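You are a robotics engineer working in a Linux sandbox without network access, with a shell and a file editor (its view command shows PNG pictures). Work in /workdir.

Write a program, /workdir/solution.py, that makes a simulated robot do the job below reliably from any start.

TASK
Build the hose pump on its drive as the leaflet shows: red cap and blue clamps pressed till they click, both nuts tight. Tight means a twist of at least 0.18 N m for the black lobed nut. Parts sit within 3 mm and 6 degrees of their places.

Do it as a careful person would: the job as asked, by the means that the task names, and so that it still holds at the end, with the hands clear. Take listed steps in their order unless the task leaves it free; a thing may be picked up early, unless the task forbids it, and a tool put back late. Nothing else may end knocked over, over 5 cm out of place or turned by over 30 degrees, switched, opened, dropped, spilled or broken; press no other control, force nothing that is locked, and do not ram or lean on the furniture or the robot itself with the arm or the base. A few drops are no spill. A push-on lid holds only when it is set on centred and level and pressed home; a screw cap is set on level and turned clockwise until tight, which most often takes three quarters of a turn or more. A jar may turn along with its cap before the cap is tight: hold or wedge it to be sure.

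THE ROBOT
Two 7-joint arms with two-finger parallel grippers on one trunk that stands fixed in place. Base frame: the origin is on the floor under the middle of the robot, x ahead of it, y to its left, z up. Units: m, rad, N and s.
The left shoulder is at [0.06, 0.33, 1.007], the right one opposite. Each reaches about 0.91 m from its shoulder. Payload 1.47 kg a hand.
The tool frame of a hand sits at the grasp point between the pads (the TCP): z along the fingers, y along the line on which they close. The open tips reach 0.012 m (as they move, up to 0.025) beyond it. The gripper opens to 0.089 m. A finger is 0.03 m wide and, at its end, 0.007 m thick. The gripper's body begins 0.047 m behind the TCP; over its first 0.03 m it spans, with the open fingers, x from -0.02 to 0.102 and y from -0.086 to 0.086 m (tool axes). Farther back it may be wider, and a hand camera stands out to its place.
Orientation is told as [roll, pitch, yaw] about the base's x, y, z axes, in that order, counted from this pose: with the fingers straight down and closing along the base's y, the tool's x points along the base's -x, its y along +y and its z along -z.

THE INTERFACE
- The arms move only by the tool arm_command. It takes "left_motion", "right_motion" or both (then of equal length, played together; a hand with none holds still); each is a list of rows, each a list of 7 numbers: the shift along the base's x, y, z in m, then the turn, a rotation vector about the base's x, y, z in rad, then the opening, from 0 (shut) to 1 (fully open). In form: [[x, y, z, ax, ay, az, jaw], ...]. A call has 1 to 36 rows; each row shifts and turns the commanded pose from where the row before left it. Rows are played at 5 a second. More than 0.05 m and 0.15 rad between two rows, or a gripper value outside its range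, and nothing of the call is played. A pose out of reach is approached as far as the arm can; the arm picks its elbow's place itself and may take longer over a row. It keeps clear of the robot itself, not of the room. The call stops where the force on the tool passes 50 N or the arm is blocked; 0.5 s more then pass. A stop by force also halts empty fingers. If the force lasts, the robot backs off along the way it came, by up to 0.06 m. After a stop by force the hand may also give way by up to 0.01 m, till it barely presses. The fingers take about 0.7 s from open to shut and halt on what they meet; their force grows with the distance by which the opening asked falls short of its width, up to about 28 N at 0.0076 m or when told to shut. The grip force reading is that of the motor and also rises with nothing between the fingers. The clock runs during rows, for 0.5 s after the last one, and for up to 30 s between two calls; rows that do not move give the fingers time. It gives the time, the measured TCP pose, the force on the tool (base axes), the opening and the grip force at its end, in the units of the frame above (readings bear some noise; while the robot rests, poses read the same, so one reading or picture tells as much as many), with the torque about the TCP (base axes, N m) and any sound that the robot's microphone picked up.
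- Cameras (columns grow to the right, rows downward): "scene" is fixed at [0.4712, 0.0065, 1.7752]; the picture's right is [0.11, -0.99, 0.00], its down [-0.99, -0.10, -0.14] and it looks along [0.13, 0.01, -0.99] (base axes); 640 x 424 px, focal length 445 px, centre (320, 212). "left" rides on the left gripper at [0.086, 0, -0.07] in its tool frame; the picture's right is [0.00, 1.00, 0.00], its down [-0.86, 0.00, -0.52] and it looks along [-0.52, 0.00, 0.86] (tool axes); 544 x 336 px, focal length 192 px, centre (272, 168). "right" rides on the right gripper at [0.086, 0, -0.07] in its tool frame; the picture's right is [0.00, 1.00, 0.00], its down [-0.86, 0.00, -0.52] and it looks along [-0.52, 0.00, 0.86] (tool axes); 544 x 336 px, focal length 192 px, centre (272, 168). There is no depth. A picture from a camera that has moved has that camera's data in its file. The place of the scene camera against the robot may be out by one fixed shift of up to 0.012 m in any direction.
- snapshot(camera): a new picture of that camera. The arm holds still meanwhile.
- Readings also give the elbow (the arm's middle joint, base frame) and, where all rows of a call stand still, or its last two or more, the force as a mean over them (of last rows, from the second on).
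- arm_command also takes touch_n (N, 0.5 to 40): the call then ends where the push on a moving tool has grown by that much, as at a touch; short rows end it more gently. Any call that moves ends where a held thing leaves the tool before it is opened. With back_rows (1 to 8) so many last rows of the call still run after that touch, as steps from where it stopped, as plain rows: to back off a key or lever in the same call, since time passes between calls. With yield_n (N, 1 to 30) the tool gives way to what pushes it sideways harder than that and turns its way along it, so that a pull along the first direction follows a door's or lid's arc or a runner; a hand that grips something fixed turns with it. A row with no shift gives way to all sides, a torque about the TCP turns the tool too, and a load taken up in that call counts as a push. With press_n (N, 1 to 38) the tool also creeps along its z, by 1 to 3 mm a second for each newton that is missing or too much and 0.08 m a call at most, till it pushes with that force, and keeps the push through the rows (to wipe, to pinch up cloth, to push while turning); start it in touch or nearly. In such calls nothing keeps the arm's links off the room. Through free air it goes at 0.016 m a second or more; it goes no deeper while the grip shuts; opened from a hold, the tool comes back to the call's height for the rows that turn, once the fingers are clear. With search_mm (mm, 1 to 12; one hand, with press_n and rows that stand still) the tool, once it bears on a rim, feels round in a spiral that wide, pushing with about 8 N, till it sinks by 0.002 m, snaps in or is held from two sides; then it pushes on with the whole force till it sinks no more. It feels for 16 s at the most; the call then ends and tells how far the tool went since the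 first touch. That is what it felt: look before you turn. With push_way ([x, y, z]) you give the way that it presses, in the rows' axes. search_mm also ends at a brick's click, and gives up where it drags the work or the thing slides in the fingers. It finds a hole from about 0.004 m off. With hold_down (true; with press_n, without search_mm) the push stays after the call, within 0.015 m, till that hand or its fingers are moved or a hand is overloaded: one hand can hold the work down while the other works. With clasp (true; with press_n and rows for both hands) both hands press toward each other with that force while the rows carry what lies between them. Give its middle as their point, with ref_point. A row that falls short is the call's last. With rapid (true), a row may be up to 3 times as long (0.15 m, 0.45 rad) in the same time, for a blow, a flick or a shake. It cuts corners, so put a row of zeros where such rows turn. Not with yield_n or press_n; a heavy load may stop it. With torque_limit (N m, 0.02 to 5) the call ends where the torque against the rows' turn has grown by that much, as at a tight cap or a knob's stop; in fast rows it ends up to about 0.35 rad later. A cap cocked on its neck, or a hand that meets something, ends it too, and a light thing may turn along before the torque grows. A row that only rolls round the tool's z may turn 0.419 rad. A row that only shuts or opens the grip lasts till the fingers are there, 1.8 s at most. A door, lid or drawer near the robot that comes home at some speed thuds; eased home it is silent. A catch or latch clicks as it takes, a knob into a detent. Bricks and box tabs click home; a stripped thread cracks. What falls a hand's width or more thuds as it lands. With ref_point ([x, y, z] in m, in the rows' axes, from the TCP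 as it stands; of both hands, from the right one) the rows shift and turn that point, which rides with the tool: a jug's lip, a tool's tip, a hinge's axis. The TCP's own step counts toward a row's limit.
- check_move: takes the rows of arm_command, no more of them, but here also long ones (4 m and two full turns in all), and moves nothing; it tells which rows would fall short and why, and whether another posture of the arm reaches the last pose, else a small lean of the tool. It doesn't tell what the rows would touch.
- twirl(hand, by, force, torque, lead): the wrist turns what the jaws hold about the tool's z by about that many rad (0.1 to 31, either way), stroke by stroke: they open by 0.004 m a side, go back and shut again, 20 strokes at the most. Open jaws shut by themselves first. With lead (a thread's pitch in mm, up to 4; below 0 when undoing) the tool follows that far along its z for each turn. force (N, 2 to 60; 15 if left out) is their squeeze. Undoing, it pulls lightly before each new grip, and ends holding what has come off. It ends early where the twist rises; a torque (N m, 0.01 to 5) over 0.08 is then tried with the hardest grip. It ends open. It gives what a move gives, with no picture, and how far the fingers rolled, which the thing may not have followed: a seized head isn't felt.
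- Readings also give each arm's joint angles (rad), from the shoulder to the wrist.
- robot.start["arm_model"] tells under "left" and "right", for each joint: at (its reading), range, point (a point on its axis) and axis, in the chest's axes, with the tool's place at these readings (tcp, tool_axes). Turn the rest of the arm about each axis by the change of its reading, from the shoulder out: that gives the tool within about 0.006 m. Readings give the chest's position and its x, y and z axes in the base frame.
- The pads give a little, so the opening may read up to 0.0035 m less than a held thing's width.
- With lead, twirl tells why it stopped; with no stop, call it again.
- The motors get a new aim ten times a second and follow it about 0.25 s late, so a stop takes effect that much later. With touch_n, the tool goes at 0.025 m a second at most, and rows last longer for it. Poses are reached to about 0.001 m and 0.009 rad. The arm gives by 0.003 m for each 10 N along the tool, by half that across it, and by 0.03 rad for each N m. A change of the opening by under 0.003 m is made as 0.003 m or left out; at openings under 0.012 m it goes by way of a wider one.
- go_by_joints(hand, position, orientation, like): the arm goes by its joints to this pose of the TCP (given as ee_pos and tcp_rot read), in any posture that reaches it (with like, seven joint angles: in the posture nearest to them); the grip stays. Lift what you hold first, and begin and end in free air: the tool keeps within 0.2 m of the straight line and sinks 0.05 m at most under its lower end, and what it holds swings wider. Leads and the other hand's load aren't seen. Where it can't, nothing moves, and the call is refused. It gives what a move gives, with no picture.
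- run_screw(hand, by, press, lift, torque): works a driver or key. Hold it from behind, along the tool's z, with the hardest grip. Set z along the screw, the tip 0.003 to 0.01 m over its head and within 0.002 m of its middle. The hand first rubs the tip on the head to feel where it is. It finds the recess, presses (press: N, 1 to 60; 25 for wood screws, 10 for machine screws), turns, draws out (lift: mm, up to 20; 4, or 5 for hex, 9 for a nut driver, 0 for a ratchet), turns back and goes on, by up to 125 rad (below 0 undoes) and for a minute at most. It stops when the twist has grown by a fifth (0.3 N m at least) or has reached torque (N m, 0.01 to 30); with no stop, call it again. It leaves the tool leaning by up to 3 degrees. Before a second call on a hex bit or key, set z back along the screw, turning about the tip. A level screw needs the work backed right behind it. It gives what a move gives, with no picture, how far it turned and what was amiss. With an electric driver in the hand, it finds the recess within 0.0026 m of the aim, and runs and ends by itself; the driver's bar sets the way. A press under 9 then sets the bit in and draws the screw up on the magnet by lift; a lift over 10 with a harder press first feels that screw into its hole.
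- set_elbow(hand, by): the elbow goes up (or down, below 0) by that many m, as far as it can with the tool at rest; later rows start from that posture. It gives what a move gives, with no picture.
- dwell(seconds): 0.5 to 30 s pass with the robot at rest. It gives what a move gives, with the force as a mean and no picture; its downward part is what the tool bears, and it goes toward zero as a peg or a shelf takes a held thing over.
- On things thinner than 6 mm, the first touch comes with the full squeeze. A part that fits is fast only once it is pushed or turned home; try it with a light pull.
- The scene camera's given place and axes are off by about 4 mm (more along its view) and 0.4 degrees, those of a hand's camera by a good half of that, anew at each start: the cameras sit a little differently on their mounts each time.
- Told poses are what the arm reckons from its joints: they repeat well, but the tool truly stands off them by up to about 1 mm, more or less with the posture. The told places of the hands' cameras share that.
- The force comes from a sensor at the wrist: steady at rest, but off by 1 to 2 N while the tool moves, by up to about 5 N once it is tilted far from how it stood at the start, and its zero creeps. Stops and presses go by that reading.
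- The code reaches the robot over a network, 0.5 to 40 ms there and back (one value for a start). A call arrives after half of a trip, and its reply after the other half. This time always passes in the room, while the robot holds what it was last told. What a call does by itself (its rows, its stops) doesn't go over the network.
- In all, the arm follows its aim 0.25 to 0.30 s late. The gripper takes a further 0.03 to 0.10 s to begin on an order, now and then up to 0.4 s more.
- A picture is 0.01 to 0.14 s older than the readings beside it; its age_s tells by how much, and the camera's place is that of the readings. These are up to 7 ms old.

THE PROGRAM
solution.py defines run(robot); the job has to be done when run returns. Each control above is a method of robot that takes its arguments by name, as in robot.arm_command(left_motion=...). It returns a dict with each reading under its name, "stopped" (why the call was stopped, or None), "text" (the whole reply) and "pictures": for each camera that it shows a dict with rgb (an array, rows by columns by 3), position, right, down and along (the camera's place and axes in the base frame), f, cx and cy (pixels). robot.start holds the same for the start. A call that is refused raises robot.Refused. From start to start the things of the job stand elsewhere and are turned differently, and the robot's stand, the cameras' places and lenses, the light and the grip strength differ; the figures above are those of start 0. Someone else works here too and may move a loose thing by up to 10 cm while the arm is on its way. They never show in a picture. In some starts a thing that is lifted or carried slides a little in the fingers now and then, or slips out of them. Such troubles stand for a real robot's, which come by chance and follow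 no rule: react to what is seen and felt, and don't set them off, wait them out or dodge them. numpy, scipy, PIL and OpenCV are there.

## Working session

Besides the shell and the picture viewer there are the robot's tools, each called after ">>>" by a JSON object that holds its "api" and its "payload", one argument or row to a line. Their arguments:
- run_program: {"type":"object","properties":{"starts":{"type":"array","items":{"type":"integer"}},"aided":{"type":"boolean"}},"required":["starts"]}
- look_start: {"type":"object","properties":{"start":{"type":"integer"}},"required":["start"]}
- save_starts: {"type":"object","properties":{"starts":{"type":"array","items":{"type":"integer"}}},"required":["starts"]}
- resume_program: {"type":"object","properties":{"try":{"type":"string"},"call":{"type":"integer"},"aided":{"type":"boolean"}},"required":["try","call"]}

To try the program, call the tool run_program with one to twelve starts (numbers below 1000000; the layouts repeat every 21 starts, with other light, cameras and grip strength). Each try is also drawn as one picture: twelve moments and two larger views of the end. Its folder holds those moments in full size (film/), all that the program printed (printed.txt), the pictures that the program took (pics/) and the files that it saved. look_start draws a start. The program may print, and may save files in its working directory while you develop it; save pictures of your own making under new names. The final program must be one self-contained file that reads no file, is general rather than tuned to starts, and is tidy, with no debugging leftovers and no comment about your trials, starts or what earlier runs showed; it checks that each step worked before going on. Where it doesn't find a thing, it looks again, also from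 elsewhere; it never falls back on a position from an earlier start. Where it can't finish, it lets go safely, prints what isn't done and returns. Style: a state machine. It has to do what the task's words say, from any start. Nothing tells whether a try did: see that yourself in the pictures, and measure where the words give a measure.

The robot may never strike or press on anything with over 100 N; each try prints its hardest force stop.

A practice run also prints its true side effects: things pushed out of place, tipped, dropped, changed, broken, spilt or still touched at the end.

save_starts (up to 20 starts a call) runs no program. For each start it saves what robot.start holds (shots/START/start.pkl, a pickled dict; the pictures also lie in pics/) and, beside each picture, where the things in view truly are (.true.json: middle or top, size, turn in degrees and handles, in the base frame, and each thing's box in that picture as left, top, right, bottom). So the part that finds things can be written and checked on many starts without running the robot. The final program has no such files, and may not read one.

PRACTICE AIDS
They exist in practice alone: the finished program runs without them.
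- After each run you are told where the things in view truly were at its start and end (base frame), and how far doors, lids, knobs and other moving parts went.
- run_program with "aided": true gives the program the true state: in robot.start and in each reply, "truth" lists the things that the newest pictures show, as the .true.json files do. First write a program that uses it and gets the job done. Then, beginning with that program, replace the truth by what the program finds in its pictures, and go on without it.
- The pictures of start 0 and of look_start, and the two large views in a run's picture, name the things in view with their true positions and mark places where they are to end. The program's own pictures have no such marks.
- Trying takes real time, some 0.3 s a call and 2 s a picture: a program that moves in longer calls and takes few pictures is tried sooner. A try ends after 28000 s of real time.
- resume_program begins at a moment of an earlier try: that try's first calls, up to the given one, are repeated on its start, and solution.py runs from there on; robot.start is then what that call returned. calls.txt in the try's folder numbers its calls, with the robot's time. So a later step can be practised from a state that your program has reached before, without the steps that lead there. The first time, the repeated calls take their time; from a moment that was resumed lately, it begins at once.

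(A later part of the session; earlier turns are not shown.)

```bash
cd /workdir; cat src/d_fit.py src/e_find.py
```

```text
# ---------------------------------------------------------------- fitting shapes to pictures

def lookup(image, uv):
    """Bilinear reading of an image at (rows, columns, 2) places."""
    return cv2.remap(image, uv.astype(np.float32), None, cv2.INTER_LINEAR, borderMode=cv2.BORDER_REPLICATE)


class View:
    """A picture, the place of its camera, and the solids that ride along and hide things in it."""

    def __init__(self, picture, told, mount=Pose(), screens=()):
        self.picture, self.rgb = picture, np.asarray(picture["rgb"])
        self.f = picture["f"]
        self.centre = np.array([picture["cx"], picture["cy"]]) - 0.5
        self.told, self.mount, self.screens = told, mount, list(screens)

    @property
    def pose(self):
        return self.told @ self.mount

    @cached_property
    def slopes(self):
        image = cv2.GaussianBlur(self.rgb.astype(np.float32), (0, 0), 0.6)
        return cv2.Scharr(image, -1, 1, 0) / 32, cv2.Scharr(image, -1, 0, 1) / 32

    @cached_property
    def grain(self):
        return max(0.8, float(np.median(length(self.slopes[0]))))

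    @cached_property
    def tints(self):
        """Lightness, red over green, and green over blue of each pixel, against the bench."""
        patch = at_height(Chart((0.55, -0.4), (0.8, 0.6), 0.01).xy.reshape(-1, 2), BENCH_Z)
        uv = self.project(patch[self.shows(patch)])
        bench = np.median(lookup(self.rgb, uv[None])[0] if len(uv) > 30 else self.rgb.reshape(-1, 3), 0)
        ratios = np.log((cv2.GaussianBlur(self.rgb.astype(np.float32), (0, 0), 0.6) + 8) / (bench + 8))
        return (ratios @ np.array([[1 / 3, 1 / 3, 1 / 3], [1, -1, 0], [0, 1, -1]]).T).astype(np.float32)

    def likeness(self, kind, uv):
        """From 0 to 1, how much these places have the kind's colour."""
        tints, (low, high) = lookup(self.tints, uv), kind.tint
        beyond = np.maximum(np.maximum(low - tints, tints - high), 0) / np.float32([0.08, 0.03, 0.03])
        return np.exp(-0.5 * (beyond ** 2).sum(-1))

    def project(self, points):
        local = self.pose.inverse()(points)
        return self.centre + self.f * local[..., :2] / np.maximum(local[..., 2:], 1e-3)

    def pixel(self, point):
        """The size of a pixel at this point of the room."""
        return max(self.pose.inverse()(point)[2], 0.04) / self.f

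    def inside(self, uv, margin=3):
        height, width = self.rgb.shape[:2]
        return (uv > margin).all(-1) & (uv < (width - 1 - margin, height - 1 - margin)).all(-1)

    def shows(self, points, solids=()):
        """Which points lie in the picture and behind none of the solids."""
        shown, eye = self.inside(self.project(points)), self.pose.t
        for prisms, pose in [*solids, *self.screens]:
            back = pose.inverse()
            for prism in prisms:
                shown &= ~prism.blocks(back(points), back(eye))
        return shown

    def colour(self, thing, others=()):
        """How much of the thing's colour is seen where it should be, and what share of it is in view."""
        points = thing.pose(thing.kind.prisms[0].marrow)
        shown = self.shows(points, others)
        if not shown.any():
            return 0.0, 0.0
        return float(self.likeness(thing.kind, self.project(points[shown])[None]).mean()), float(shown.mean())

    def contrast(self, uv, normals, offsets):
        """The picture's slope across and along an edge, at these offsets from it in pixels."""
        spots = uv[:, None] + normals[:, None] * offsets[:, None]
        tangents = outward(normals)[:, None]
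        slope_u, slope_v = (sum(lookup(s, spots + k * tangents) for k in (-1, 0, 1)) / 3 for s in self.slopes)
        return (length(slope_u * normals[:, None, :1] + slope_v * normals[:, None, 1:]),
                length(slope_u * tangents[..., :1] + slope_v * tangents[..., 1:]))


class Edges:
    """The edges of a solid that a view should show, as points in the solid's own frame."""

    def __init__(self, view, prisms, pose, others=()):
        self.view = view
        eye = pose.inverse()(view.pose.t)
        found = [edge for prism in prisms for edge in prism.edges(eye, view.pixel(pose((prism.low + prism.high) / 2)))]
        points, ways, weights = (np.concatenate(column) for column in zip(*found))
        shown = view.shows(pose(points), [(prisms, pose), *others])
        self.points, self.ways, self.weights = points[shown], ways[shown], weights[shown]

    def match(self, pose, spread):
        """The points in the room, their normals in the picture, the offsets to its edges, and their worth."""
        view, world = self.view, pose(self.points)
        uv = view.project(world)
        normals = outward(unit(view.project(pose(self.points + 0.5 * MM * self.ways)) - uv))
        offsets = np.arange(-math.ceil(4 * spread) - 1, math.ceil(4 * spread) + 2) * 0.5
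        across, along = view.contrast(uv, normals, offsets)
        before, here, after = across[:, :-2], across[:, 1:-1], across[:, 2:]
        clear = np.maximum(here - along[:, 1:-1] - view.grain, 0)
        worth = clear / (clear + 4 * view.grain) * (here >= before) * (here > after)
        best = np.argmax(worth * np.exp(-0.5 * (offsets[1:-1] / spread) ** 2), 1)
        before, here, after, worth = (a[np.arange(len(best)), best] for a in (before, here, after, worth))
        vertex = 0.25 * (before - after) / np.minimum(before - 2 * here + after, -1e-6)
        offset = offsets[1:-1][best] + np.clip(vertex, -0.25, 0.25)
        return world, normals, offset, self.weights * worth * np.exp(-0.5 * (offset / spread) ** 2)

    def equations(self, pose, spread):
        """How each offset changes with a shift and turn of the solid and of the camera; offsets; worth."""
        world, normals, offset, worth = self.match(pose, spread)
        camera = self.view.pose
        local = camera.inverse()(world)
        rate = at_height(normals, -(normals * local[:, :2]).sum(1) / local[:, 2]) * self.view.f / local[:, 2:]
        pull = rate @ camera.R.T
        return np.hstack([pull, np.cross(world - pose.t, pull), -rate, -np.cross(local, rate)]), offset, worth


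def slack(x, y, z, roll, pitch, yaw):
    """How far a guess may be out, from mm and degrees."""
    return np.array([x * MM, y * MM, z * MM, roll * DEG, pitch * DEG, yaw * DEG]) + 1e-7


FIXED = slack(0, 0, 0, 0, 0, 0)


def fit(views, prisms, guess, free, others=(), spreads=(3, 2, 1.5, 1, 1), axes=np.eye(3), mount_free=FIXED):
    """The pose near the guess at which the solid's edges agree best with the views, and the share that agree.

    With mount_free, the views' common camera mount is corrected along with it.
    """
    frame = np.eye(12)
    frame[:3, :3] = frame[3:6, 3:6] = axes
    stiffness = np.diag(np.concatenate([free, mount_free]) ** -2)
    pose, mount, moved, support = guess, views[0].mount, np.zeros(12), 0.0
    for index, spread in enumerate(spreads):
        if index % 3 == 0:
            edges = [found for found in (Edges(view, prisms, pose, others) for view in views) if len(found.points)]
            if not edges:
                break
        rates, offsets, worth = (np.concatenate(column) for column in zip(*(e.equations(pose, spread) for e in edges)))
        support = worth.sum() / (sum(found.weights.sum() for found in edges) + 2)
        rates, worth = rates @ frame, worth * 2 / spread ** 2
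        step = np.linalg.solve(rates.T @ (rates * worth[:, None]) + stiffness,
                               rates.T @ (worth * offsets) - stiffness @ moved)
        moved += step
        pose = guess.shifted(axes @ moved[:3]).turned(axes @ moved[3:6])
        if mount_free is not FIXED:
            for view in views:
                view.mount = mount @ Pose(turn(moved[9:]), moved[6:9])
    return pose, support


def best_of(views, prisms, guesses, free, others=()):
    """The fit that agrees best, from several guesses."""
    return max((fit(views, prisms, guess, free, others, (5, 4, 3, 2, 1.5, 1, 1)) for guess in guesses),
               key=lambda tried: tried[1])


# ---------------------------------------------------------------- finding things on the bench

SEEN = 0.38
WORK_LOW, WORK_HIGH = np.array([0.3, -0.6]), np.array([1.0, 0.8])


class Chart:
    """A square grid over a part of the bench; columns run along x and rows along y."""

    def __init__(self, low, high, cell):
        self.low, self.cell = np.array(low), cell
        self.xy = np.stack(np.meshgrid(*(np.arange(a, b, cell) for a, b in zip(low, high))), -1)

    def read(self, image, xy):
        return lookup(image, ((xy - self.low) / self.cell)[None])[0]

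    def edge_field(self, view, z):
        """Where the grid at this height lies in the view, and the doubled direction of the edges there."""
        uv = view.project(at_height(self.xy, z))
        image = cv2.GaussianBlur(lookup(view.rgb.astype(np.float32), uv), (0, 0), 0.8)
        gx, gy = cv2.Scharr(image, -1, 1, 0) / 32, cv2.Scharr(image, -1, 0, 1) / 32
        scale = view.inside(uv) / ((gx * gx + gy * gy).sum(2) + (3 * view.grain) ** 2)
        return uv, np.float32((gx * gx - gy * gy).sum(2) * scale), np.float32((2 * gx * gy).sum(2) * scale)

    def mean_over(self, image, xy, weights):
        """For each cell, the weighted mean of the image over these offsets from it."""
        cells = np.round(xy / self.cell).astype(int)
        half = np.abs(cells).max()
        kernel = np.zeros((2 * half + 1,) * 2, np.float32)
        np.add.at(kernel, (cells[:, 1] + half, cells[:, 0] + half), weights / len(cells))
        return cv2.filter2D(image, -1, kernel, borderType=cv2.BORDER_CONSTANT)


def peaks(view, chart, kind, height, outline, ways, inner, yaws, count):
    """Level poses at which an outline shows at this height, with the kind's colour inside; the likeliest first."""
    uv, straight, slanted = chart.edge_field(view, BENCH_Z + height)
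    colour = np.float32(view.likeness(kind, uv) * view.inside(uv))
    best, best_yaw = np.zeros_like(colour), np.zeros_like(colour)
    for yaw in yaws:
        spin = turn(UP * yaw)[:2, :2].T
        doubled = 2 * (np.arctan2(ways[:, 1], ways[:, 0]) + yaw + QUARTER)
        edges = (chart.mean_over(straight, outline @ spin, np.cos(doubled))
                 + chart.mean_over(slanted, outline @ spin, np.sin(doubled)))
        score = edges * chart.mean_over(colour, inner @ spin, 1.0)
        best_yaw[score > best] = yaw
        best = np.maximum(best, score)
    for _ in range(count):
        peak = np.unravel_index(best.argmax(), best.shape)
        if best[peak] < 0.12:
            return
        yield Pose.level(*chart.xy[peak], BENCH_Z, best_yaw[peak])
        cv2.circle(best, peak[::-1], round(min(1.2 * length(outline).max(), 30 * MM) / chart.cell), 0, -1)


def best_fit(view, kind, guesses, hiders=lambda pose: ()):
    """The thing on the bench, from whichever guess leads to the best agreement of its edges."""
    free = slack(5, 5, 0, 0, 0, 10)
    tries = [fit([view], kind.prisms, guess, free, hiders(guess), (2, 1.5, 1)) for guess in guesses]
    best = max(tries, key=lambda tried: tried[1])[0]
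    return Thing(kind, *fit([view], kind.prisms, best, free, hiders(best), (1.5, 1, 1)))


def lines_across(view, kind, span, near, far, count):
    """Straight edges of this length that run across the robot's front with the kind's colour behind them."""
    line = np.stack([np.zeros(100), np.linspace(-span / 2, span / 2, 100)], 1)
    return peaks(view, Chart((near, -0.5), (far, 0.8), 3 * MM), kind, 0.0, line, np.tile(Y[:2], (100, 1)),
                 line + (0.012, 0), np.arange(-30 * DEG, 30 * DEG, 0.008 / span), count)


def find_front(view):
    """A pose on the bench's front edge, with its x pointing into the bench."""
    return next(lines_across(view, BENCH, 0.9, 0.25, 0.7, 1), None)


def find_leaflet(view):
    """The leaflet, by its foot line and then by its whole outline."""
    guesses = [line @ Pose(t=Y * aside * MM) @ Y_UP
               for line in lines_across(view, LEAFLET, 0.42, 0.65, 1.15, 50) for aside in range(-24, 25, 8)]
    return best_fit(view, LEAFLET, guesses) if guesses else None


def rated(view, thing, others):
    """The thing, with its score lowered where its colour, or the bench round it, is not seen."""
    colour, share = view.colour(thing, others)
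    round_it = at_height(thing.middle[:2] + circle(thing.kind.radius + 7 * MM), BENCH_Z)
    round_it = round_it[view.shows(round_it, [thing.solid, *others])]
    setting = view.likeness(BENCH, view.project(round_it)[None]).mean() if len(round_it) else 0
    thing.score *= colour * min(1, 3 * share) * min(1, 1.3 * setting)
    return thing


def guesses_at(kind, spot):
    """The poses that a thing found at this spot may have."""
    yaws = [0, HALF] if kind.period == FULL else np.arange(0, kind.period + 1e-6, 10 * DEG)
    return [spot.turned(UP * yaw) for yaw in yaws]


def find_things(view, kind, low, high, known, riders=()):
    """The things of one kind that the view shows between two corners of the bench, the surest first.

    riders: solids that stand on such a thing, in its own frame.
    """
    def hiders(pose):
        return [thing.solid for thing in known] + [(prisms, pose @ place) for prisms, place in riders]

    face = kind.prisms[0]
    loops = [loop for prism in kind.prisms if abs(prism.z1 - face.z1) < 10 * MM for loop in prism.loops]
    outlines = [along_outline(loop, 2 * MM) for loop in loops if np.ptp(loop, axis=0).max() > 10 * MM]
    outline, ways = (np.vstack(column) for column in zip(*outlines))
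    chart = Chart(low, high, 3 * MM if kind.large else 2 * MM)
    steps = math.ceil(FULL * length(outline).max() / (2.5 * chart.cell)) if kind.period == FULL else 1
    spots = peaks(view, chart, kind, face.z1, outline, ways, face.marrow[:, :2],
                  np.arange(steps) * FULL / steps, 3 * kind.count + 3)
    things = [best_fit(view, kind, guesses_at(kind, spot), hiders) for spot in spots]
    things = [rated(view, thing, hiders(thing.pose)) for thing in things]
    found = []
    for thing in sorted(things, key=lambda thing: -thing.score):
        points = thing.pose(face.marrow)
        behind = points + 0.1 * unit(points - view.pose.t)
        taken = [other.solid for other in (*known, *found) if other.kind is kind]
        if thing.score > SEEN and view.shows(behind, taken).sum() > 0.7 * view.shows(behind).sum():
            found.append(thing)
    return found
```

```bash
cd /workdir; cat src/f_arm.py
```

```text
# ---------------------------------------------------------------- the arms

class Setback(Exception):
    """Something did not go as planned."""


JAW = 0.089
TRAVEL_Z = 0.885
CARRY_HEIGHT, CARRY_ROOM, CARRY_STEP = 0.02, 0.012, 0.02
UPPER_ARM, FOREARM, WRIST_OFFSET, HAND_LENGTH = 0.2977, 0.3512, 0.076, 0.2468
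FOREARM_RADIUS = 0.11
MAX_STRETCH = 0.641
MAX_TWIST = 2.7
PARK_AZIMUTH = 70 * DEG
PARK_JOINTS = [-PARK_AZIMUTH, -0.26, 0, 2.19, 0, 1.21, 0]
HAND_CAMERA = Pose(Rotation.from_matrix(np.array([[0, 1, 0], [-0.856, 0, -0.517], [-0.517, 0, 0.856]]).T).as_matrix(),
                   (0.086, 0, -0.07))


def tip_reach(opening):
    """How far the fingertips stand out beyond the TCP; they swing on links."""
    return (math.sqrt(55 ** 2 - (opening / MM / 2 - 9) ** 2) - 30) * MM


@lru_cache(maxsize=None)
def hand_blocks(opening_mm):
    """The hand as blocks (x, y and z ranges in the tool frame): fingers, linkage, palm, body, plug, camera."""
    gap, tip = opening_mm / 2, tip_reach(opening_mm * MM) / MM
    one_side = [((-15.5, 15.5), (gap, gap + 7), (tip - 42, tip)),
                ((-9, 9), (gap + 7, gap + 13), (tip - 42, tip - 14)),
                ((-19, 19), (gap, gap + 19), (-47, tip - 40)),
                ((-12, 12), (gap + 19, 0.8 * gap + 54), (-77, tip - 52))]
    blocks = [block for x, y, z in one_side for block in ((x, y, z), (x, (-y[1], -y[0]), z))]
    return np.array(blocks + [((-22, 22), (-53, 53), (-77, -45)), ((-38, 38), (-58, 58), (-290, -77)),
                              ((-64, -38), (-20, 20), (-130, -88)), ((22, 103), (-22, 22), (-105, -47))])


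@lru_cache(maxsize=None)
def hand_screens(opening_mm):
    """The parts of the hand that its own camera sees."""
    return [Prism(box(x[1] - x[0] + 2, y[1] - y[0] + 2, x.mean(), y.mean()), z[0], z[1])
            for x, y, z in hand_blocks(opening_mm)[:-3]]


def tool_pose(position, facing, tilt=0.0):
    """The fingers down with the camera toward a bearing, then tilted so that the camera rises."""
    x = math.cos(tilt) * heading(facing) + math.sin(tilt) * UP
    y = heading(facing - QUARTER)
    return Pose(np.array([x, y, np.cross(x, y)]).T, position)


def facing_of(tool):
    return bearing(tool.R[:, 1]) + QUARTER


def spun(tool, angle):
    return tool.turned(tool.R[:, 2] * angle)


def eased(count):
    """Shares of a move done after each row; the fastest row covers no more than one part in count."""
    speeds = np.array([0.3, 0.7, *[1.0] * max(count - 2, 0), 0.7, 0.3] if count > 1 else [0.6, 0.4])
    return np.cumsum(speeds) / speeds.sum()


class Arm:
    def __init__(self, robot, name):
        self.robot, self.name = robot, name
        self.side = 1 if name == "left" else -1
        self.shoulder = np.add(robot.start["chest position"], robot.start["arm_model"][name]["point"][0])
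        self.mount, self.calibrated = Pose(), False
        self.opening, self.load, self.parked, self.clicked = JAW, None, False, False
        self.note(robot.start)

    # what the arm can reach

    def azimuth(self, tool):
        return bearing(tool.t - self.shoulder)

    def twist(self, tool):
        return wrap(facing_of(tool) - self.azimuth(tool))

    def posture(self, tool):
        """With the elbow up: the distance from shoulder to wrist, the wrist's bend and roll, wrist and elbow."""
        axis = tool.R[:, 2]
        flange, elbow = tool.t - HAND_LENGTH * axis, self.shoulder
        for _ in range(2):
            side = unit(elbow - flange - axis * (axis @ (elbow - flange)))
            wrist = flange + WRIST_OFFSET * side
            span = length(wrist - self.shoulder)
            way = (wrist - self.shoulder) / span
            along = min((span ** 2 + UPPER_ARM ** 2 - FOREARM ** 2) / (2 * span), UPPER_ARM)
            elbow = self.shoulder + along * way + math.sqrt(UPPER_ARM ** 2 - along ** 2) * unit(UP - way * way[2])
        bend = math.atan2((elbow - wrist) @ side, (wrist - elbow) @ axis)
        return span, bend, math.atan2(side @ tool.R[:, 1], -side @ tool.R[:, 0]), wrist, elbow

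    def reaches(self, tool, strain=0):
        """Whether the arm gets there; with a strain of 1 it may use up the margin that plans leave."""
        span, bend, roll, _, _ = self.posture(tool)
        return (span < MAX_STRETCH + strain * 4 * MM and bend > 0.45 - strain * 0.05
                and max(abs(roll), abs(self.twist(tool))) < MAX_TWIST + strain * 0.08)

    def pulled_in(self, tool):
        for _ in range(4):
            tool = tool.shifted(-heading(self.azimuth(tool)) * max(0, self.posture(tool)[0] - MAX_STRETCH + 2 * MM))
        return tool

    def room(self, tool, opening, points):
        """The least distance from hand and forearm to these points."""
        if not len(points):
            return math.inf
        blocks = hand_blocks(round(opening / MM)) * MM
        local = tool.inverse()(points)
        local = local[(np.abs(local[:, :2]) < 0.13).all(1), None]
        gaps = length(np.maximum(np.maximum(blocks[:, :, 0] - local, local - blocks[:, :, 1]), 0))
        _, _, _, wrist, elbow = self.posture(tool)
        forearm = [point for point in np.linspace(wrist, elbow, 6) if point[2] < 0.99]
        return min([gaps.min(initial=0.03)] + [length(points - point).min() - FOREARM_RADIUS for point in forearm])

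    @staticmethod
    def clears_bench(tool, opening):
        blocks = hand_blocks(round(opening / MM)) * MM
        lowest = tool.t[2] + (blocks * tool.R[2, :, None]).min(2).sum(1) - BENCH_Z
        return lowest[:2].min() > 0.5 * MM and lowest[2:].min() > 6 * MM

    def height_over(self, tool, points):
        """The TCP's height at which the hand and its load, turned as in this pose, pass over the points."""
        load = self.load.held(self.load.kind.hull)
        blocks = np.vstack([hand_blocks(round(self.width / MM)) * MM, [np.stack([load.min(0), load.max(0)], 1)]])
        local, up = tool.inverse()(points)[:, None], np.where(np.abs(tool.R[2]) < 1e-9, 1e-9, tool.R[2])
        a, b = (local - blocks[:, :, 0] + CARRY_ROOM) / up, (local - blocks[:, :, 1] - CARRY_ROOM) / up
        enter, leave = np.minimum(a, b).max(2), np.maximum(a, b).min(2)
        return tool.t[2] + leave[enter < leave].max(initial=BENCH_Z + CARRY_HEIGHT - tool(load)[:, 2].min())

    # moving

    def note(self, reply):
        """Keeps the readings of a reply."""
        def read(name):
            return reply[f"{self.name}_{name}"]
        self.pose = Pose(Rotation.from_euler("xyz", read("tcp_rot")).as_matrix() @ np.diag([-1, 1, -1]), read("ee_pos"))
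        self.width, self.joints, self.elbow = read("width"), np.array(read("joint angles")), read("elbow")
        self.clicked |= any(sound in str(reply.get("heard")) for sound in ("snap", "click"))
        return reply

    def play(self, rows, **options):
        """Plays rows of shift and turn. Tells whether a stop that was asked for ended them."""
        self.parked = False
        rows = [[*map(float, row), float(self.opening / JAW)] for row in rows]
        for first in range(0, len(rows), 36):
            reply = self.note(self.robot.arm_command(**{f"{self.name}_motion": rows[first:first + 36]}, **options))
            if self.load and self.width < self.load.width - 5 * MM:
                self.load = None
                raise Setback("the part slipped out of the fingers")
            if reply["stopped"] and options:
                return True
            if reply["stopped"] or "out of reach" in reply["text"]:
                raise Setback(f"the {self.name} arm was stopped: {reply['stopped'] or 'out of reach'}")
        return False

    def between(self, start, goal, step):
        """Poses along a straight line, turning the way that keeps the wrist within its range."""
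        swing = self.twist(goal) + self.azimuth(goal) - self.twist(start) - self.azimuth(start)
        rest = start.turn_to(goal.turned(-UP * swing))
        count = math.ceil(max(length(goal.t - start.t) / step, (abs(swing) + length(rest)) / 0.14))
        return [start.turned(rest * share).turned(UP * swing * share).shifted((goal.t - start.t) * share)
                for share in eased(count)]

    def follow(self, poses):
        self.play([np.append(b.t - a.t, a.turn_to(b)) for a, b in zip(poses, poses[1:])] + [np.zeros(6)])

    def move(self, *goals, step=0.045):
        poses = [self.pose]
        for goal in goals:
            if goal is goals[-1] or length(goal.t - poses[-1].t) > 5 * MM or length(poses[-1].turn_to(goal)) > 0.05:
                poses += self.between(poses[-1], goal, step)
        self.follow(poses)

    def spin(self, angle):
        """Rolls about the tool's own axis."""
        shares = np.diff(eased(math.ceil(abs(angle) / 0.4)), prepend=0)
        self.play([np.append(np.zeros(3), self.pose.R[:, 2] * angle * share) for share in shares] + [np.zeros(6)])

    def lower(self, legs, touch):
        """Goes straight down in legs of (distance, step). Tells whether a touch ended it."""
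        rows = []
        for distance, step in legs:
            count = math.ceil(distance / step)
            rows += [np.append(-UP * distance / count, np.zeros(3)) for _ in range(count)]
        return bool(rows) and self.play(rows, touch_n=touch)

    def raise_elbow(self):
        """With the hand tilted, a low elbow would bring the forearm down on things."""
        short = self.posture(self.pose)[-1][2] - self.elbow[2]
        if short > 0.015 and self.pose.lean < HALF - 25 * DEG:
            self.note(self.robot.set_elbow(hand=self.name, by=float(short)))

    def overhead(self, tool):
        """The same pose at a height where the hand and its load pass over everything."""
        lowest = tool.t[2] - 0.03
        if self.load:
            lowest = min(lowest, self.load.in_hand(tool).hull[:, 2].min())
        return self.pulled_in(tool.shifted(UP * max(0, TRAVEL_Z - lowest)))

    def travel(self, goal):
        """Up, across with the fingers down, and down to the goal."""
        def ways_up(tool):
            raised = self.overhead(tool)
            return [raised, self.overhead(tool_pose(raised.t, facing_of(tool)))]
        way = [*ways_up(self.pose), *ways_up(goal)[::-1]]
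        if goal.lean < HALF - 25 * DEG:
            self.move(*way)
            self.raise_elbow()
            way = []
        self.move(*way, goal)

    def carry(self, goal, points):
        """Takes the load to the goal no higher than what stands between asks for, so that it cannot fall far."""
        line = [self.pose] + self.between(self.pose, goal, CARRY_STEP)
        needs, rows = np.array([self.height_over(pose, points) for pose in line]), np.arange(len(line))
        needs[[0, -1]] = np.maximum(needs[[0, -1]], (self.pose.t[2], goal.t[2]))
        heights = (needs - CARRY_STEP * np.maximum(np.abs(rows[:, None] - rows) - 1, 0)).max(1)
        line = [Pose(pose.R, at_height(pose.t[:2], z)) for pose, z in zip(line, heights)]
        if all(self.reaches(pose, strain=1) for pose in line):
            self.follow([self.pose, *self.between(self.pose, line[0], CARRY_STEP), *line[1:],
                         *self.between(line[-1], goal, CARRY_STEP)])
        else:
            self.travel(goal)

    def twirl(self, by, torque):
        """Screws on what is between the fingers, or undoes it. Tells how far they rolled, and why they stopped."""
        reply = self.note(self.robot.twirl(hand=self.name, by=float(np.clip(by, -31, 31)), force=15, torque=torque,
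                                           lead=math.copysign(1.0, by)))
        self.opening = self.width
        return abs(reply["fingers rolled"]), reply["stopped"]

    def set_jaws(self, opening):
        self.opening = min(opening, JAW)
        self.play([np.zeros(6)] * 2)

    def release(self, extra):
        self.load = None
        self.set_jaws(self.width + extra)

    def take_again(self, grip):
        self.load = grip
        self.set_jaws(0)

    def park(self):
        """Goes to the robot's side, out of the cameras' way, and takes the posture with the elbow up."""
        if self.parked:
            return
        azimuth = self.side * PARK_AZIMUTH
        goal = tool_pose(self.shoulder + 0.4 * heading(azimuth), azimuth)
        if self.pose.t[2] < 0.99:
            self.travel(goal)
        if np.abs(self.joints - PARK_JOINTS).max() > 0.35:
            self.note(self.robot.go_by_joints(hand=self.name, position=goal.t.tolist(),
                                              orientation=[0, 0, wrap(azimuth + HALF)], like=PARK_JOINTS))
        self.parked = True

    def look(self):
        picture = self.robot.snapshot(camera=self.name)["pictures"][self.name]
        screens = [(hand_screens(round(self.width / MM)), self.pose)]
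        if self.load:
            screens.append(self.load.in_hand(self.pose).solid)
        return View(picture, self.pose @ HAND_CAMERA, self.mount, screens)

    def own_view(self, view):
        """The same picture in the tool's frame, to see what the fingers hold."""
        return View(view.picture, HAND_CAMERA, self.mount, [(view.screens[0][0], Pose())])
```

```bash
cd /workdir; cat src/g_plan.py; cat tmp/build.py
```

```text
# ---------------------------------------------------------------- the leaflet's steps, and how to grip for them

class Step:
    """One part and its seat, on the drive or on the rotor.

    entry: how far over its seat the part first meets what guides it.
    turns: in how many ways, turned about the upright, it fits there.
    """

    def __init__(self, kind, xy, z, entry, turns, on_rotor=False):
        self.kind, self.entry, self.on_rotor = kind, entry * MM, on_rotor
        lie = Y_UP @ Pose(t=(0, 16.5 * MM, -6 * MM)) if kind is CLAMP else Pose()
        self.seats = [Pose.level(*np.multiply(xy, MM), z * MM, k * FULL / turns) @ lie for k in range(turns)]


STEPS = [Step(ROTOR, (0, 0), DECK + 2, 52.5, 4),
         *(Step(ROLLER, xy, 5, 28, 24, on_rotor=True) for xy in PINS),
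         Step(PLATE, (0, 0), 26, 27, 4, on_rotor=True),
         Step(CAP, (0, 0), 103, 9.5, 24),
         *(Step(CLAMP, xy, DECK, 9, 2) for xy in SOCKETS),
         Step(TRACK, (0, 0), DECK, 51.5, 1),
         Step(COVER, (0, 0), DECK + 36, 15.5, 1),
         *(Step(NUT, xy, DECK + 41, 10.5, 24) for xy in STUDS)]
PUMP = np.vstack([DRIVE.hull] + [(STEPS[0].seats[0] if step.on_rotor else Pose())(step.seats[0](step.kind.hull))
                                 for step in STEPS])
GAP_TO_TAKE, GAP_TO_LEAVE = 16 * MM, 5 * MM
HOVER = 0.05
TILTS = [0, 10, 20, 30, 38, 45]
RINGS = [(0.38, 0.68), (0.68, 0.78), (0.78, 1.2)]


def first(options):
    return next(filter(None, options), None)


def best_first(rated_options):
    return [option for _, option in sorted(rated_options, key=lambda pair: -pair[0])]


class Grip:
    """A way for one arm to hold a thing.

    tool: the tool's pose for it.
    held, seen: the thing's pose in the tool's frame, and how that appears to the hand's camera.
    """

    def __init__(self, arm, thing, pinch, facing, tilt):
        self.arm, self.kind, self.pinch, self.width = arm, thing.kind, pinch, pinch.width
        self.facing, self.tilt = facing, tilt
        hull, centre = thing.hull, thing.pose(pinch.centre)
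        corner = math.copysign(15 * MM, -tilt)
        ahead = corner * max(0.0, 1 - abs(tilt) / (45 * DEG))
        if tilt > 50 * DEG:
            foot = ((hull - centre) @ heading(facing)).max()
            ahead = foot - max(30 * MM * math.cos(tilt) + 3 * MM, 1.25 * foot)
        floor = hull[:, 2].min() + (thing.kind.tips if thing.upright else 1.5 * MM)
        tool = tool_pose(at_height((centre + ahead * heading(facing))[:2], floor), facing, tilt)
        self.tool = tool @ Pose(t=(-corner, 0, -tip_reach(pinch.width)))
        self.held = self.seen = self.tool.inverse() @ thing.pose

    def renewed(self, thing):
        """The same grip on the thing as it is now known to lie."""
        across = bearing(thing.pose.R @ self.pinch.axis)
        return Grip(self.arm, thing, self.pinch, self.facing + wrap(across + QUARTER - self.facing, HALF), self.tilt)

    def resembles(self, other):
        return (other.arm is self.arm and length(self.tool.t - other.tool.t) < 0.03
                and length(self.tool.turn_to(other.tool)) < 12 * DEG)

    def shut_on(self, thing, tool):
        """Notes where the thing lies in the hand once the fingers have pushed it to their middle."""
        held = tool.inverse() @ thing.pose
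        centre, across = held(self.pinch.centre), held.R @ self.pinch.axis
        if self.pinch.flat:
            held = held.turned(np.cross(across, Y) * np.sign(across[1]), centre)
        self.held = held.shifted(-Y * centre[1])

    def in_hand(self, tool):
        return Thing(self.kind, tool @ self.held)

    def tool_at(self, pose):
        """The tool's pose when the held thing has this pose."""
        return pose @ self.held.inverse()


class Plan:
    """To take a thing with a grip and bring it to a pose: on the bench, or as the seat of a step."""

    def __init__(self, thing, grip, goal, seat=None):
        self.thing, self.grip, self.goal, self.seat = thing, grip, goal, seat


class Bench:
    """What is known to stand where, and what the arms can do about it."""

    def __init__(self, left, right):
        self.left, self.arms = left, (left, right)
        self.front = self.leaflet = self.drive = None
        self.loose, self.built, self.doubted, self.failed_grips = [], {}, [], []

    def on_drive(self, step, pose):
        """A pose of a step's part, which is kept relative to what carries it, in the drive's frame."""
        return self.built[STEPS[0]] @ pose if step.on_rotor else pose

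    def riders(self):
        return [(step.kind, self.on_drive(step, pose)) for step, pose in self.built.items()]

    def assembly(self):
        return [self.drive] + [Thing(kind, self.drive.pose @ pose) for kind, pose in self.riders()]

    def things(self, without=None):
        things = [self.leaflet, *(self.assembly() if self.drive else ()), *self.loose]
        return [thing for thing in things if thing is not None and thing is not without]

    def solids(self, without=None):
        return [thing.solid for thing in self.things(without)]

    def points(self, without=None):
        return np.vstack([np.zeros((0, 3))] + [thing.hull for thing in self.things(without)])

    def seat(self, step, index=0):
        return self.drive.pose @ self.on_drive(step, step.seats[index])

    def square_rotor(self):
        """The rotor's pose on the drive in the middle of its play on the shaft."""
        return min(STEPS[0].seats, key=lambda seat: length(seat.turn_to(self.built[STEPS[0]])))

    def missing(self, *kinds):
        return sum(kind.count for kind in kinds) - sum(thing.kind in kinds for thing in self.things())

    def find_setting(self, view):
        self.front, self.leaflet = find_front(view) or self.front, find_leaflet(view) or self.leaflet

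    def follow_drive(self, view, distance):
        """Whether the view shows the drive, where it was or up to some distance from there."""
        low, high = WORK_LOW, WORK_HIGH
        if self.drive:
            pose, support = fit([view], *self.drive.solid, slack(10, 10, 1, 0, 0, 4), self.solids(without=self.drive),
                                (10, 6, 4, 3, 2, 1.5, 1))
            if support > 0.4:
                self.drive.pose = Pose.level(*pose.t[:2], BENCH_Z, pose.yaw)
                return True
            low, high = np.maximum(low, pose.t[:2] - distance), np.minimum(high, pose.t[:2] + distance)
        found = find_things(view, DRIVE, low, high, [self.leaflet] if self.leaflet else [],
                            [(kind.prisms, pose) for kind, pose in self.riders()])
        if found:
            self.drive = self.drive or found[0]
            self.drive.pose = found[0].pose
        return bool(found)

    def observe(self, view, low, high, doubted=()):
        """Brings up to date what lies loose between two corners of the bench."""
        for thing in [thing for thing in self.loose if (low < thing.middle[:2]).all() and (thing.middle[:2] < high).all()]:
            others = self.solids(without=thing)
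            if view.colour(thing, others)[1] > 0.8:
                seen = Thing(thing.kind, *fit([view], *thing.solid, slack(6, 6, 0, 0, 0, 10), others, (5, 3, 2, 1.5, 1, 1)))
                if seen.score * (0.7 + view.colour(seen, others)[0]) > SEEN:
                    thing.pose = seen.pose
                elif view.colour(thing, others)[0] < 0.5 or thing.kind is PLATE:
                    self.loose.remove(thing)
        for kind in PARTS:
            if self.missing(kind):
                found = [thing for thing in find_things(view, kind, low, high, self.things())
                         if all(length(thing.middle - spot) > 0.02 for spot in doubted)]
                self.loose += found[:self.missing(kind)]

    def ease(self, arm, tool, opening, points, need, rise=HOVER):
        """How comfortable a pose is for an arm, in mm of room less penalties; None if it will not do."""
        if not (arm.reaches(tool) and arm.reaches(tool.shifted(UP * rise)) and arm.clears_bench(tool, opening)):
            return None
        room = arm.room(tool, opening, points)
        if room < need:
            return None
        span, _, roll, _, _ = arm.posture(tool)
        return min(room, 15 * MM) / MM - 0.4 * roll ** 2 - max(0, span - 0.62) / (4 * MM)

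    def rated_grips(self, thing, arms, tilts, points, need):
        """The grips with which the thing can be taken where it lies, each with how comfortable it is."""
        pinches = [pinch for pinch in thing.kind.pinches if abs(thing.pose.R[2] @ pinch.axis) < 0.12]
        for tilt, arm, pinch, side in product(tilts, arms, pinches, (-1, 1)):
            grip = Grip(arm, thing, pinch, bearing(thing.pose.R @ pinch.axis) + side * QUARTER, tilt * DEG)
            opening, failures = pinch.width + GAP_TO_TAKE, sum(map(grip.resembles, self.failed_grips))
            ease = self.ease(arm, grip.tool, opening, points, need)
            if ease is not None and failures < 2 and arm.room(grip.tool, opening, thing.hull) > 1 * MM:
                yield ease - 0.12 * abs(tilt) - 20 * failures, grip

    def grips(self, thing, arms, tilts, points=None):
        """The grips with which the thing can be taken among the others, the most comfortable first."""
        points = self.points(without=thing) if points is None else points
        return best_first(self.rated_grips(thing, arms, tilts, points, 4 * MM))

    def hemmed_in(self, thing, drive, need):
        """Whether the pump, once it is built at this pose, would keep both hands from the thing."""
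        return not any(self.rated_grips(thing, self.arms, TILTS, drive(PUMP), need))

    def building(self, thing, step):
        """A plan that takes the thing straight to its seat, if the left arm can do that."""
        points = self.points(without=thing)
        for grip in self.grips(thing, [self.left], [0]) if thing.upright else ():
            options = []
            for index in range(len(step.seats)):
                tool = grip.tool_at(self.seat(step, index))
                ease = self.ease(self.left, tool, grip.width + GAP_TO_LEAVE, points, 0.8 * MM, step.entry + 0.01)
                if ease is not None:
                    options.append((ease, index))
            if options:
                index = max(options)[1]
                return Plan(thing, grip, self.seat(step, index), index)
        return None

    def spots(self, thing, arm, reach, ring, taken):
        """Places for the thing within this arm's reach and a ring round the left shoulder, the roomiest first."""
        xy = Chart((0.3, -0.35), (0.85, 0.6), 0.01).xy.reshape(-1, 2)
        far, radius = length(xy - self.left.shoulder[:2]), thing.kind.radius
        room, inland = taken.query(xy)[0], self.front.inverse()(at_height(xy, 0.0))[:, 0]
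        usable = ((np.minimum(room, inland) > 0.65 * radius + 0.015) & (far > ring[0]) & (far < ring[1])
                  & (length(xy - arm.shoulder[:2]) < reach))
        worth = np.minimum(room - radius, 1.5 * (inland - radius)).clip(max=0.07) - 0.03 * length(xy - thing.middle[:2])
        for _ in range(8):
            if not usable.any():
                return
            best = xy[usable][worth[usable].argmax()]
            usable &= length(xy - best) > 0.04
            yield best

    def placings(self, thing, grip, ring, stand_up=False, keep_free=()):
        """Plans that set the thing down with this grip, as it lay or stood up."""
        points, arm, tilt = self.points(without=thing), grip.arm, grip.tilt - QUARTER * stand_up
        if stand_up and not grip.in_hand(tool_pose(grip.tool.t, 0, tilt)).upright:
            return
        taken = cKDTree(np.vstack([points, *self.doubted, *keep_free])[:, :2])
        for xy in self.spots(thing, arm, 0.7 + 0.2 * max(tilt, 0), ring, taken):
            options = []
            for facing in np.arange(0, FULL, 30 * DEG):
                goal = thing.kind.resting(tool_pose(grip.tool.t, facing, tilt).R @ grip.held.R, xy)
                ease = self.ease(arm, grip.tool_at(goal), grip.width + GAP_TO_TAKE, points, 8 * MM)
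                hull = goal(thing.kind.hull)
                if ease is not None and min(taken.query(hull[:, :2])[0].min(), self.front.inverse()(hull)[:, 0].min()) > 0.014:
                    options.append((ease, Plan(thing, grip, goal)))
            yield from best_first(options)

    def moves(self, thing, stand_up=False, keep_free=()):
        """Plans that take the thing to another place on the bench."""
        tried = Counter()
        for ring, grip in product(RINGS, self.grips(thing, self.arms, [60, 52] if stand_up else TILTS)):
            tried[ring, grip.arm, grip.tilt] += 1
            if tried[ring, grip.arm, grip.tilt] < 4:
                yield from self.placings(thing, grip, ring, stand_up, keep_free)

    def route(self, thing, step, depth):
        """The first of at most so many moves, after which the thing can be built in."""
        if depth == 0:
            return self.building(thing, step)
        for stand_up in [False] if thing.upright or depth > 1 else [True]:
            for plan in islice(self.moves(thing, stand_up), 60):
                pose, thing.pose = thing.pose, plan.goal
                follows = self.route(thing, step, depth - 1)
                thing.pose = pose
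                if follows:
                    return plan
        return None

    def plan_for(self, step):
        """What to do next for this step."""
        if not self.within_reach(self.drive.pose, 0.69):
            return self.sliding()
        hemmed = [thing for thing in self.loose if not self.built and self.hemmed_in(thing, self.drive.pose, 6 * MM)]
        things = sorted((thing for thing in self.loose if thing.kind is step.kind),
                        key=lambda thing: (not thing.upright, length(thing.middle - self.left.shoulder)))
        return first(chain((first(self.moves(thing)) or self.freeing(thing) for thing in hemmed),
                           (self.route(thing, step, depth) for depth in range(3) for thing in things),
                           map(self.freeing, things)))

    def freeing(self, thing):
        """A plan that moves what keeps the hands from a thing: a part beside it, or the drive while it is bare."""
        fixed = np.vstack([other.hull for other in self.things() if other not in self.loose])
        for grip in self.grips(thing, self.arms, TILTS, fixed)[:10]:
            in_way = [other for other in self.loose if other is not thing
                      and grip.arm.room(grip.tool, grip.width + GAP_TO_TAKE, other.hull) < 4 * MM]
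            plan = self.clearing(in_way, [np.linspace(grip.tool.t, grip.tool(-0.15 * UP), 6)])
            if plan:
                return plan
        if not self.built and self.hemmed_in(thing, self.drive.pose, 6 * MM):
            return self.sliding(away_from=thing)
        return None

    def clearing(self, things, keep_free):
        """A plan that moves one of these things away, if all of them can be moved."""
        plans = [first(self.moves(thing, keep_free=keep_free)) for thing in things]
        return plans[0] if plans and all(plans) else None

    def within_reach(self, drive, limit):
        """Whether the left arm, fingers down, gets over the studs, the sockets and the track's legs."""
        spots = drive(at_height(np.array(STUDS + SOCKETS + [(49, -30), (-49, -30)]) * MM, 0.0))
        return length((spots - self.left.shoulder)[:, :2]).max() < limit

    def sliding(self, away_from=None):
        """A plan that slides the drive within reach and off a thing with the least ado, or first clears its way."""
        drive, options = self.drive.pose, []
        for xy in Chart((-0.24, -0.16), (0.01, 0.17), 0.01).xy.reshape(-1, 2):
            shift = at_height(xy, 0.0)
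            if not self.within_reach(drive.shifted(shift), 0.675):
                continue
            corners = at_height(DRIVE.prisms[0].loops[0], 0.0)
            if self.front.inverse()(drive(corners) + shift)[:, 0].min() < 0.015:
                continue
            lane = cv2.convexHull(np.float32(np.vstack([drive(corners), drive(corners) + shift])[:, :2]))
            in_way = [thing for thing in self.loose if self.near(lane, thing, shift)]
            options.append((-length(shift) - 0.04 * len(in_way), (shift, in_way)))
        options = ((shift, in_way) for shift, in_way in best_first(options)
                   if not (away_from and self.hemmed_in(away_from, drive.shifted(shift), 8 * MM)))
        grip = first(self.grips(self.drive, [self.left], TILTS))
        plans = (self.clearing(in_way, [self.drive.hull + shift * share for share in (0.33, 0.67, 1)]) if in_way
                 else Plan(self.drive, grip, drive.shifted(shift)) for shift, in_way in islice(options, 40))
        return grip and first(plans)

    def near(self, lane, thing, shift):
        """Whether a thing lies in the drive's lane, or would end too close to the drive to be taken."""
        gap = -cv2.pointPolygonTest(lane, tuple(map(float, thing.middle[:2])), True) - thing.kind.radius
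        closer = length(thing.middle - self.drive.middle - shift) < length(thing.middle - self.drive.middle)
        return gap < (0.015 if closer else 0.004)


import sys, glob, pickle, base64, zlib, re, argparse
ap=argparse.ArgumentParser(); ap.add_argument('--final',action='store_true'); ap.add_argument('--resume',nargs=2); ap.add_argument('--stop',default='False'); ap.add_argument('--verbose',action='store_true'); ap.add_argument('--extra'); ap.add_argument('--out',default='/workdir/solution.py')
a=ap.parse_args()
src=''.join(open(f).read() for f in sorted(glob.glob('/workdir/src/[a-z]_*.py')))
if not a.final:
    job=src[src.index('class Job'):]
    names=set(re.findall(r'self\.(\w+)\b(?!\()',job))&set(re.findall(r'    def (\w+)\(self\)',job))-{'step','seat'}
    head=f"\nSTATE_NAMES={sorted(names)}\nVERBOSE={a.verbose}\nSTOP=lambda job,name: {a.stop}\n"
    if a.resume:
        d=glob.glob(f'/workdir/runs/{int(a.resume[0]):03d}_*')[0]; n,name,b=pickle.load(open(d+'/check.pkl','rb'))[int(a.resume[1])]
        head+=f"RESUME_CALL={n}\nRESUME_STATE={name!r}\nRESUME={base64.b64encode(zlib.compress(b))!r}\n"; print('try',d.split('/')[-1],'call',n,name)
    else: head+="RESUME_CALL=0\nRESUME=None\n"
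    src+=head+open('/workdir/tmp/dev_tail.py').read().replace('\nEXTRA\n','\n'+(open(a.extra).read() if a.extra else '')+'\n')
compile(src,'solution.py','exec'); open(a.out,'w').write(src); print(len(src.split('\n')),'lines')
```

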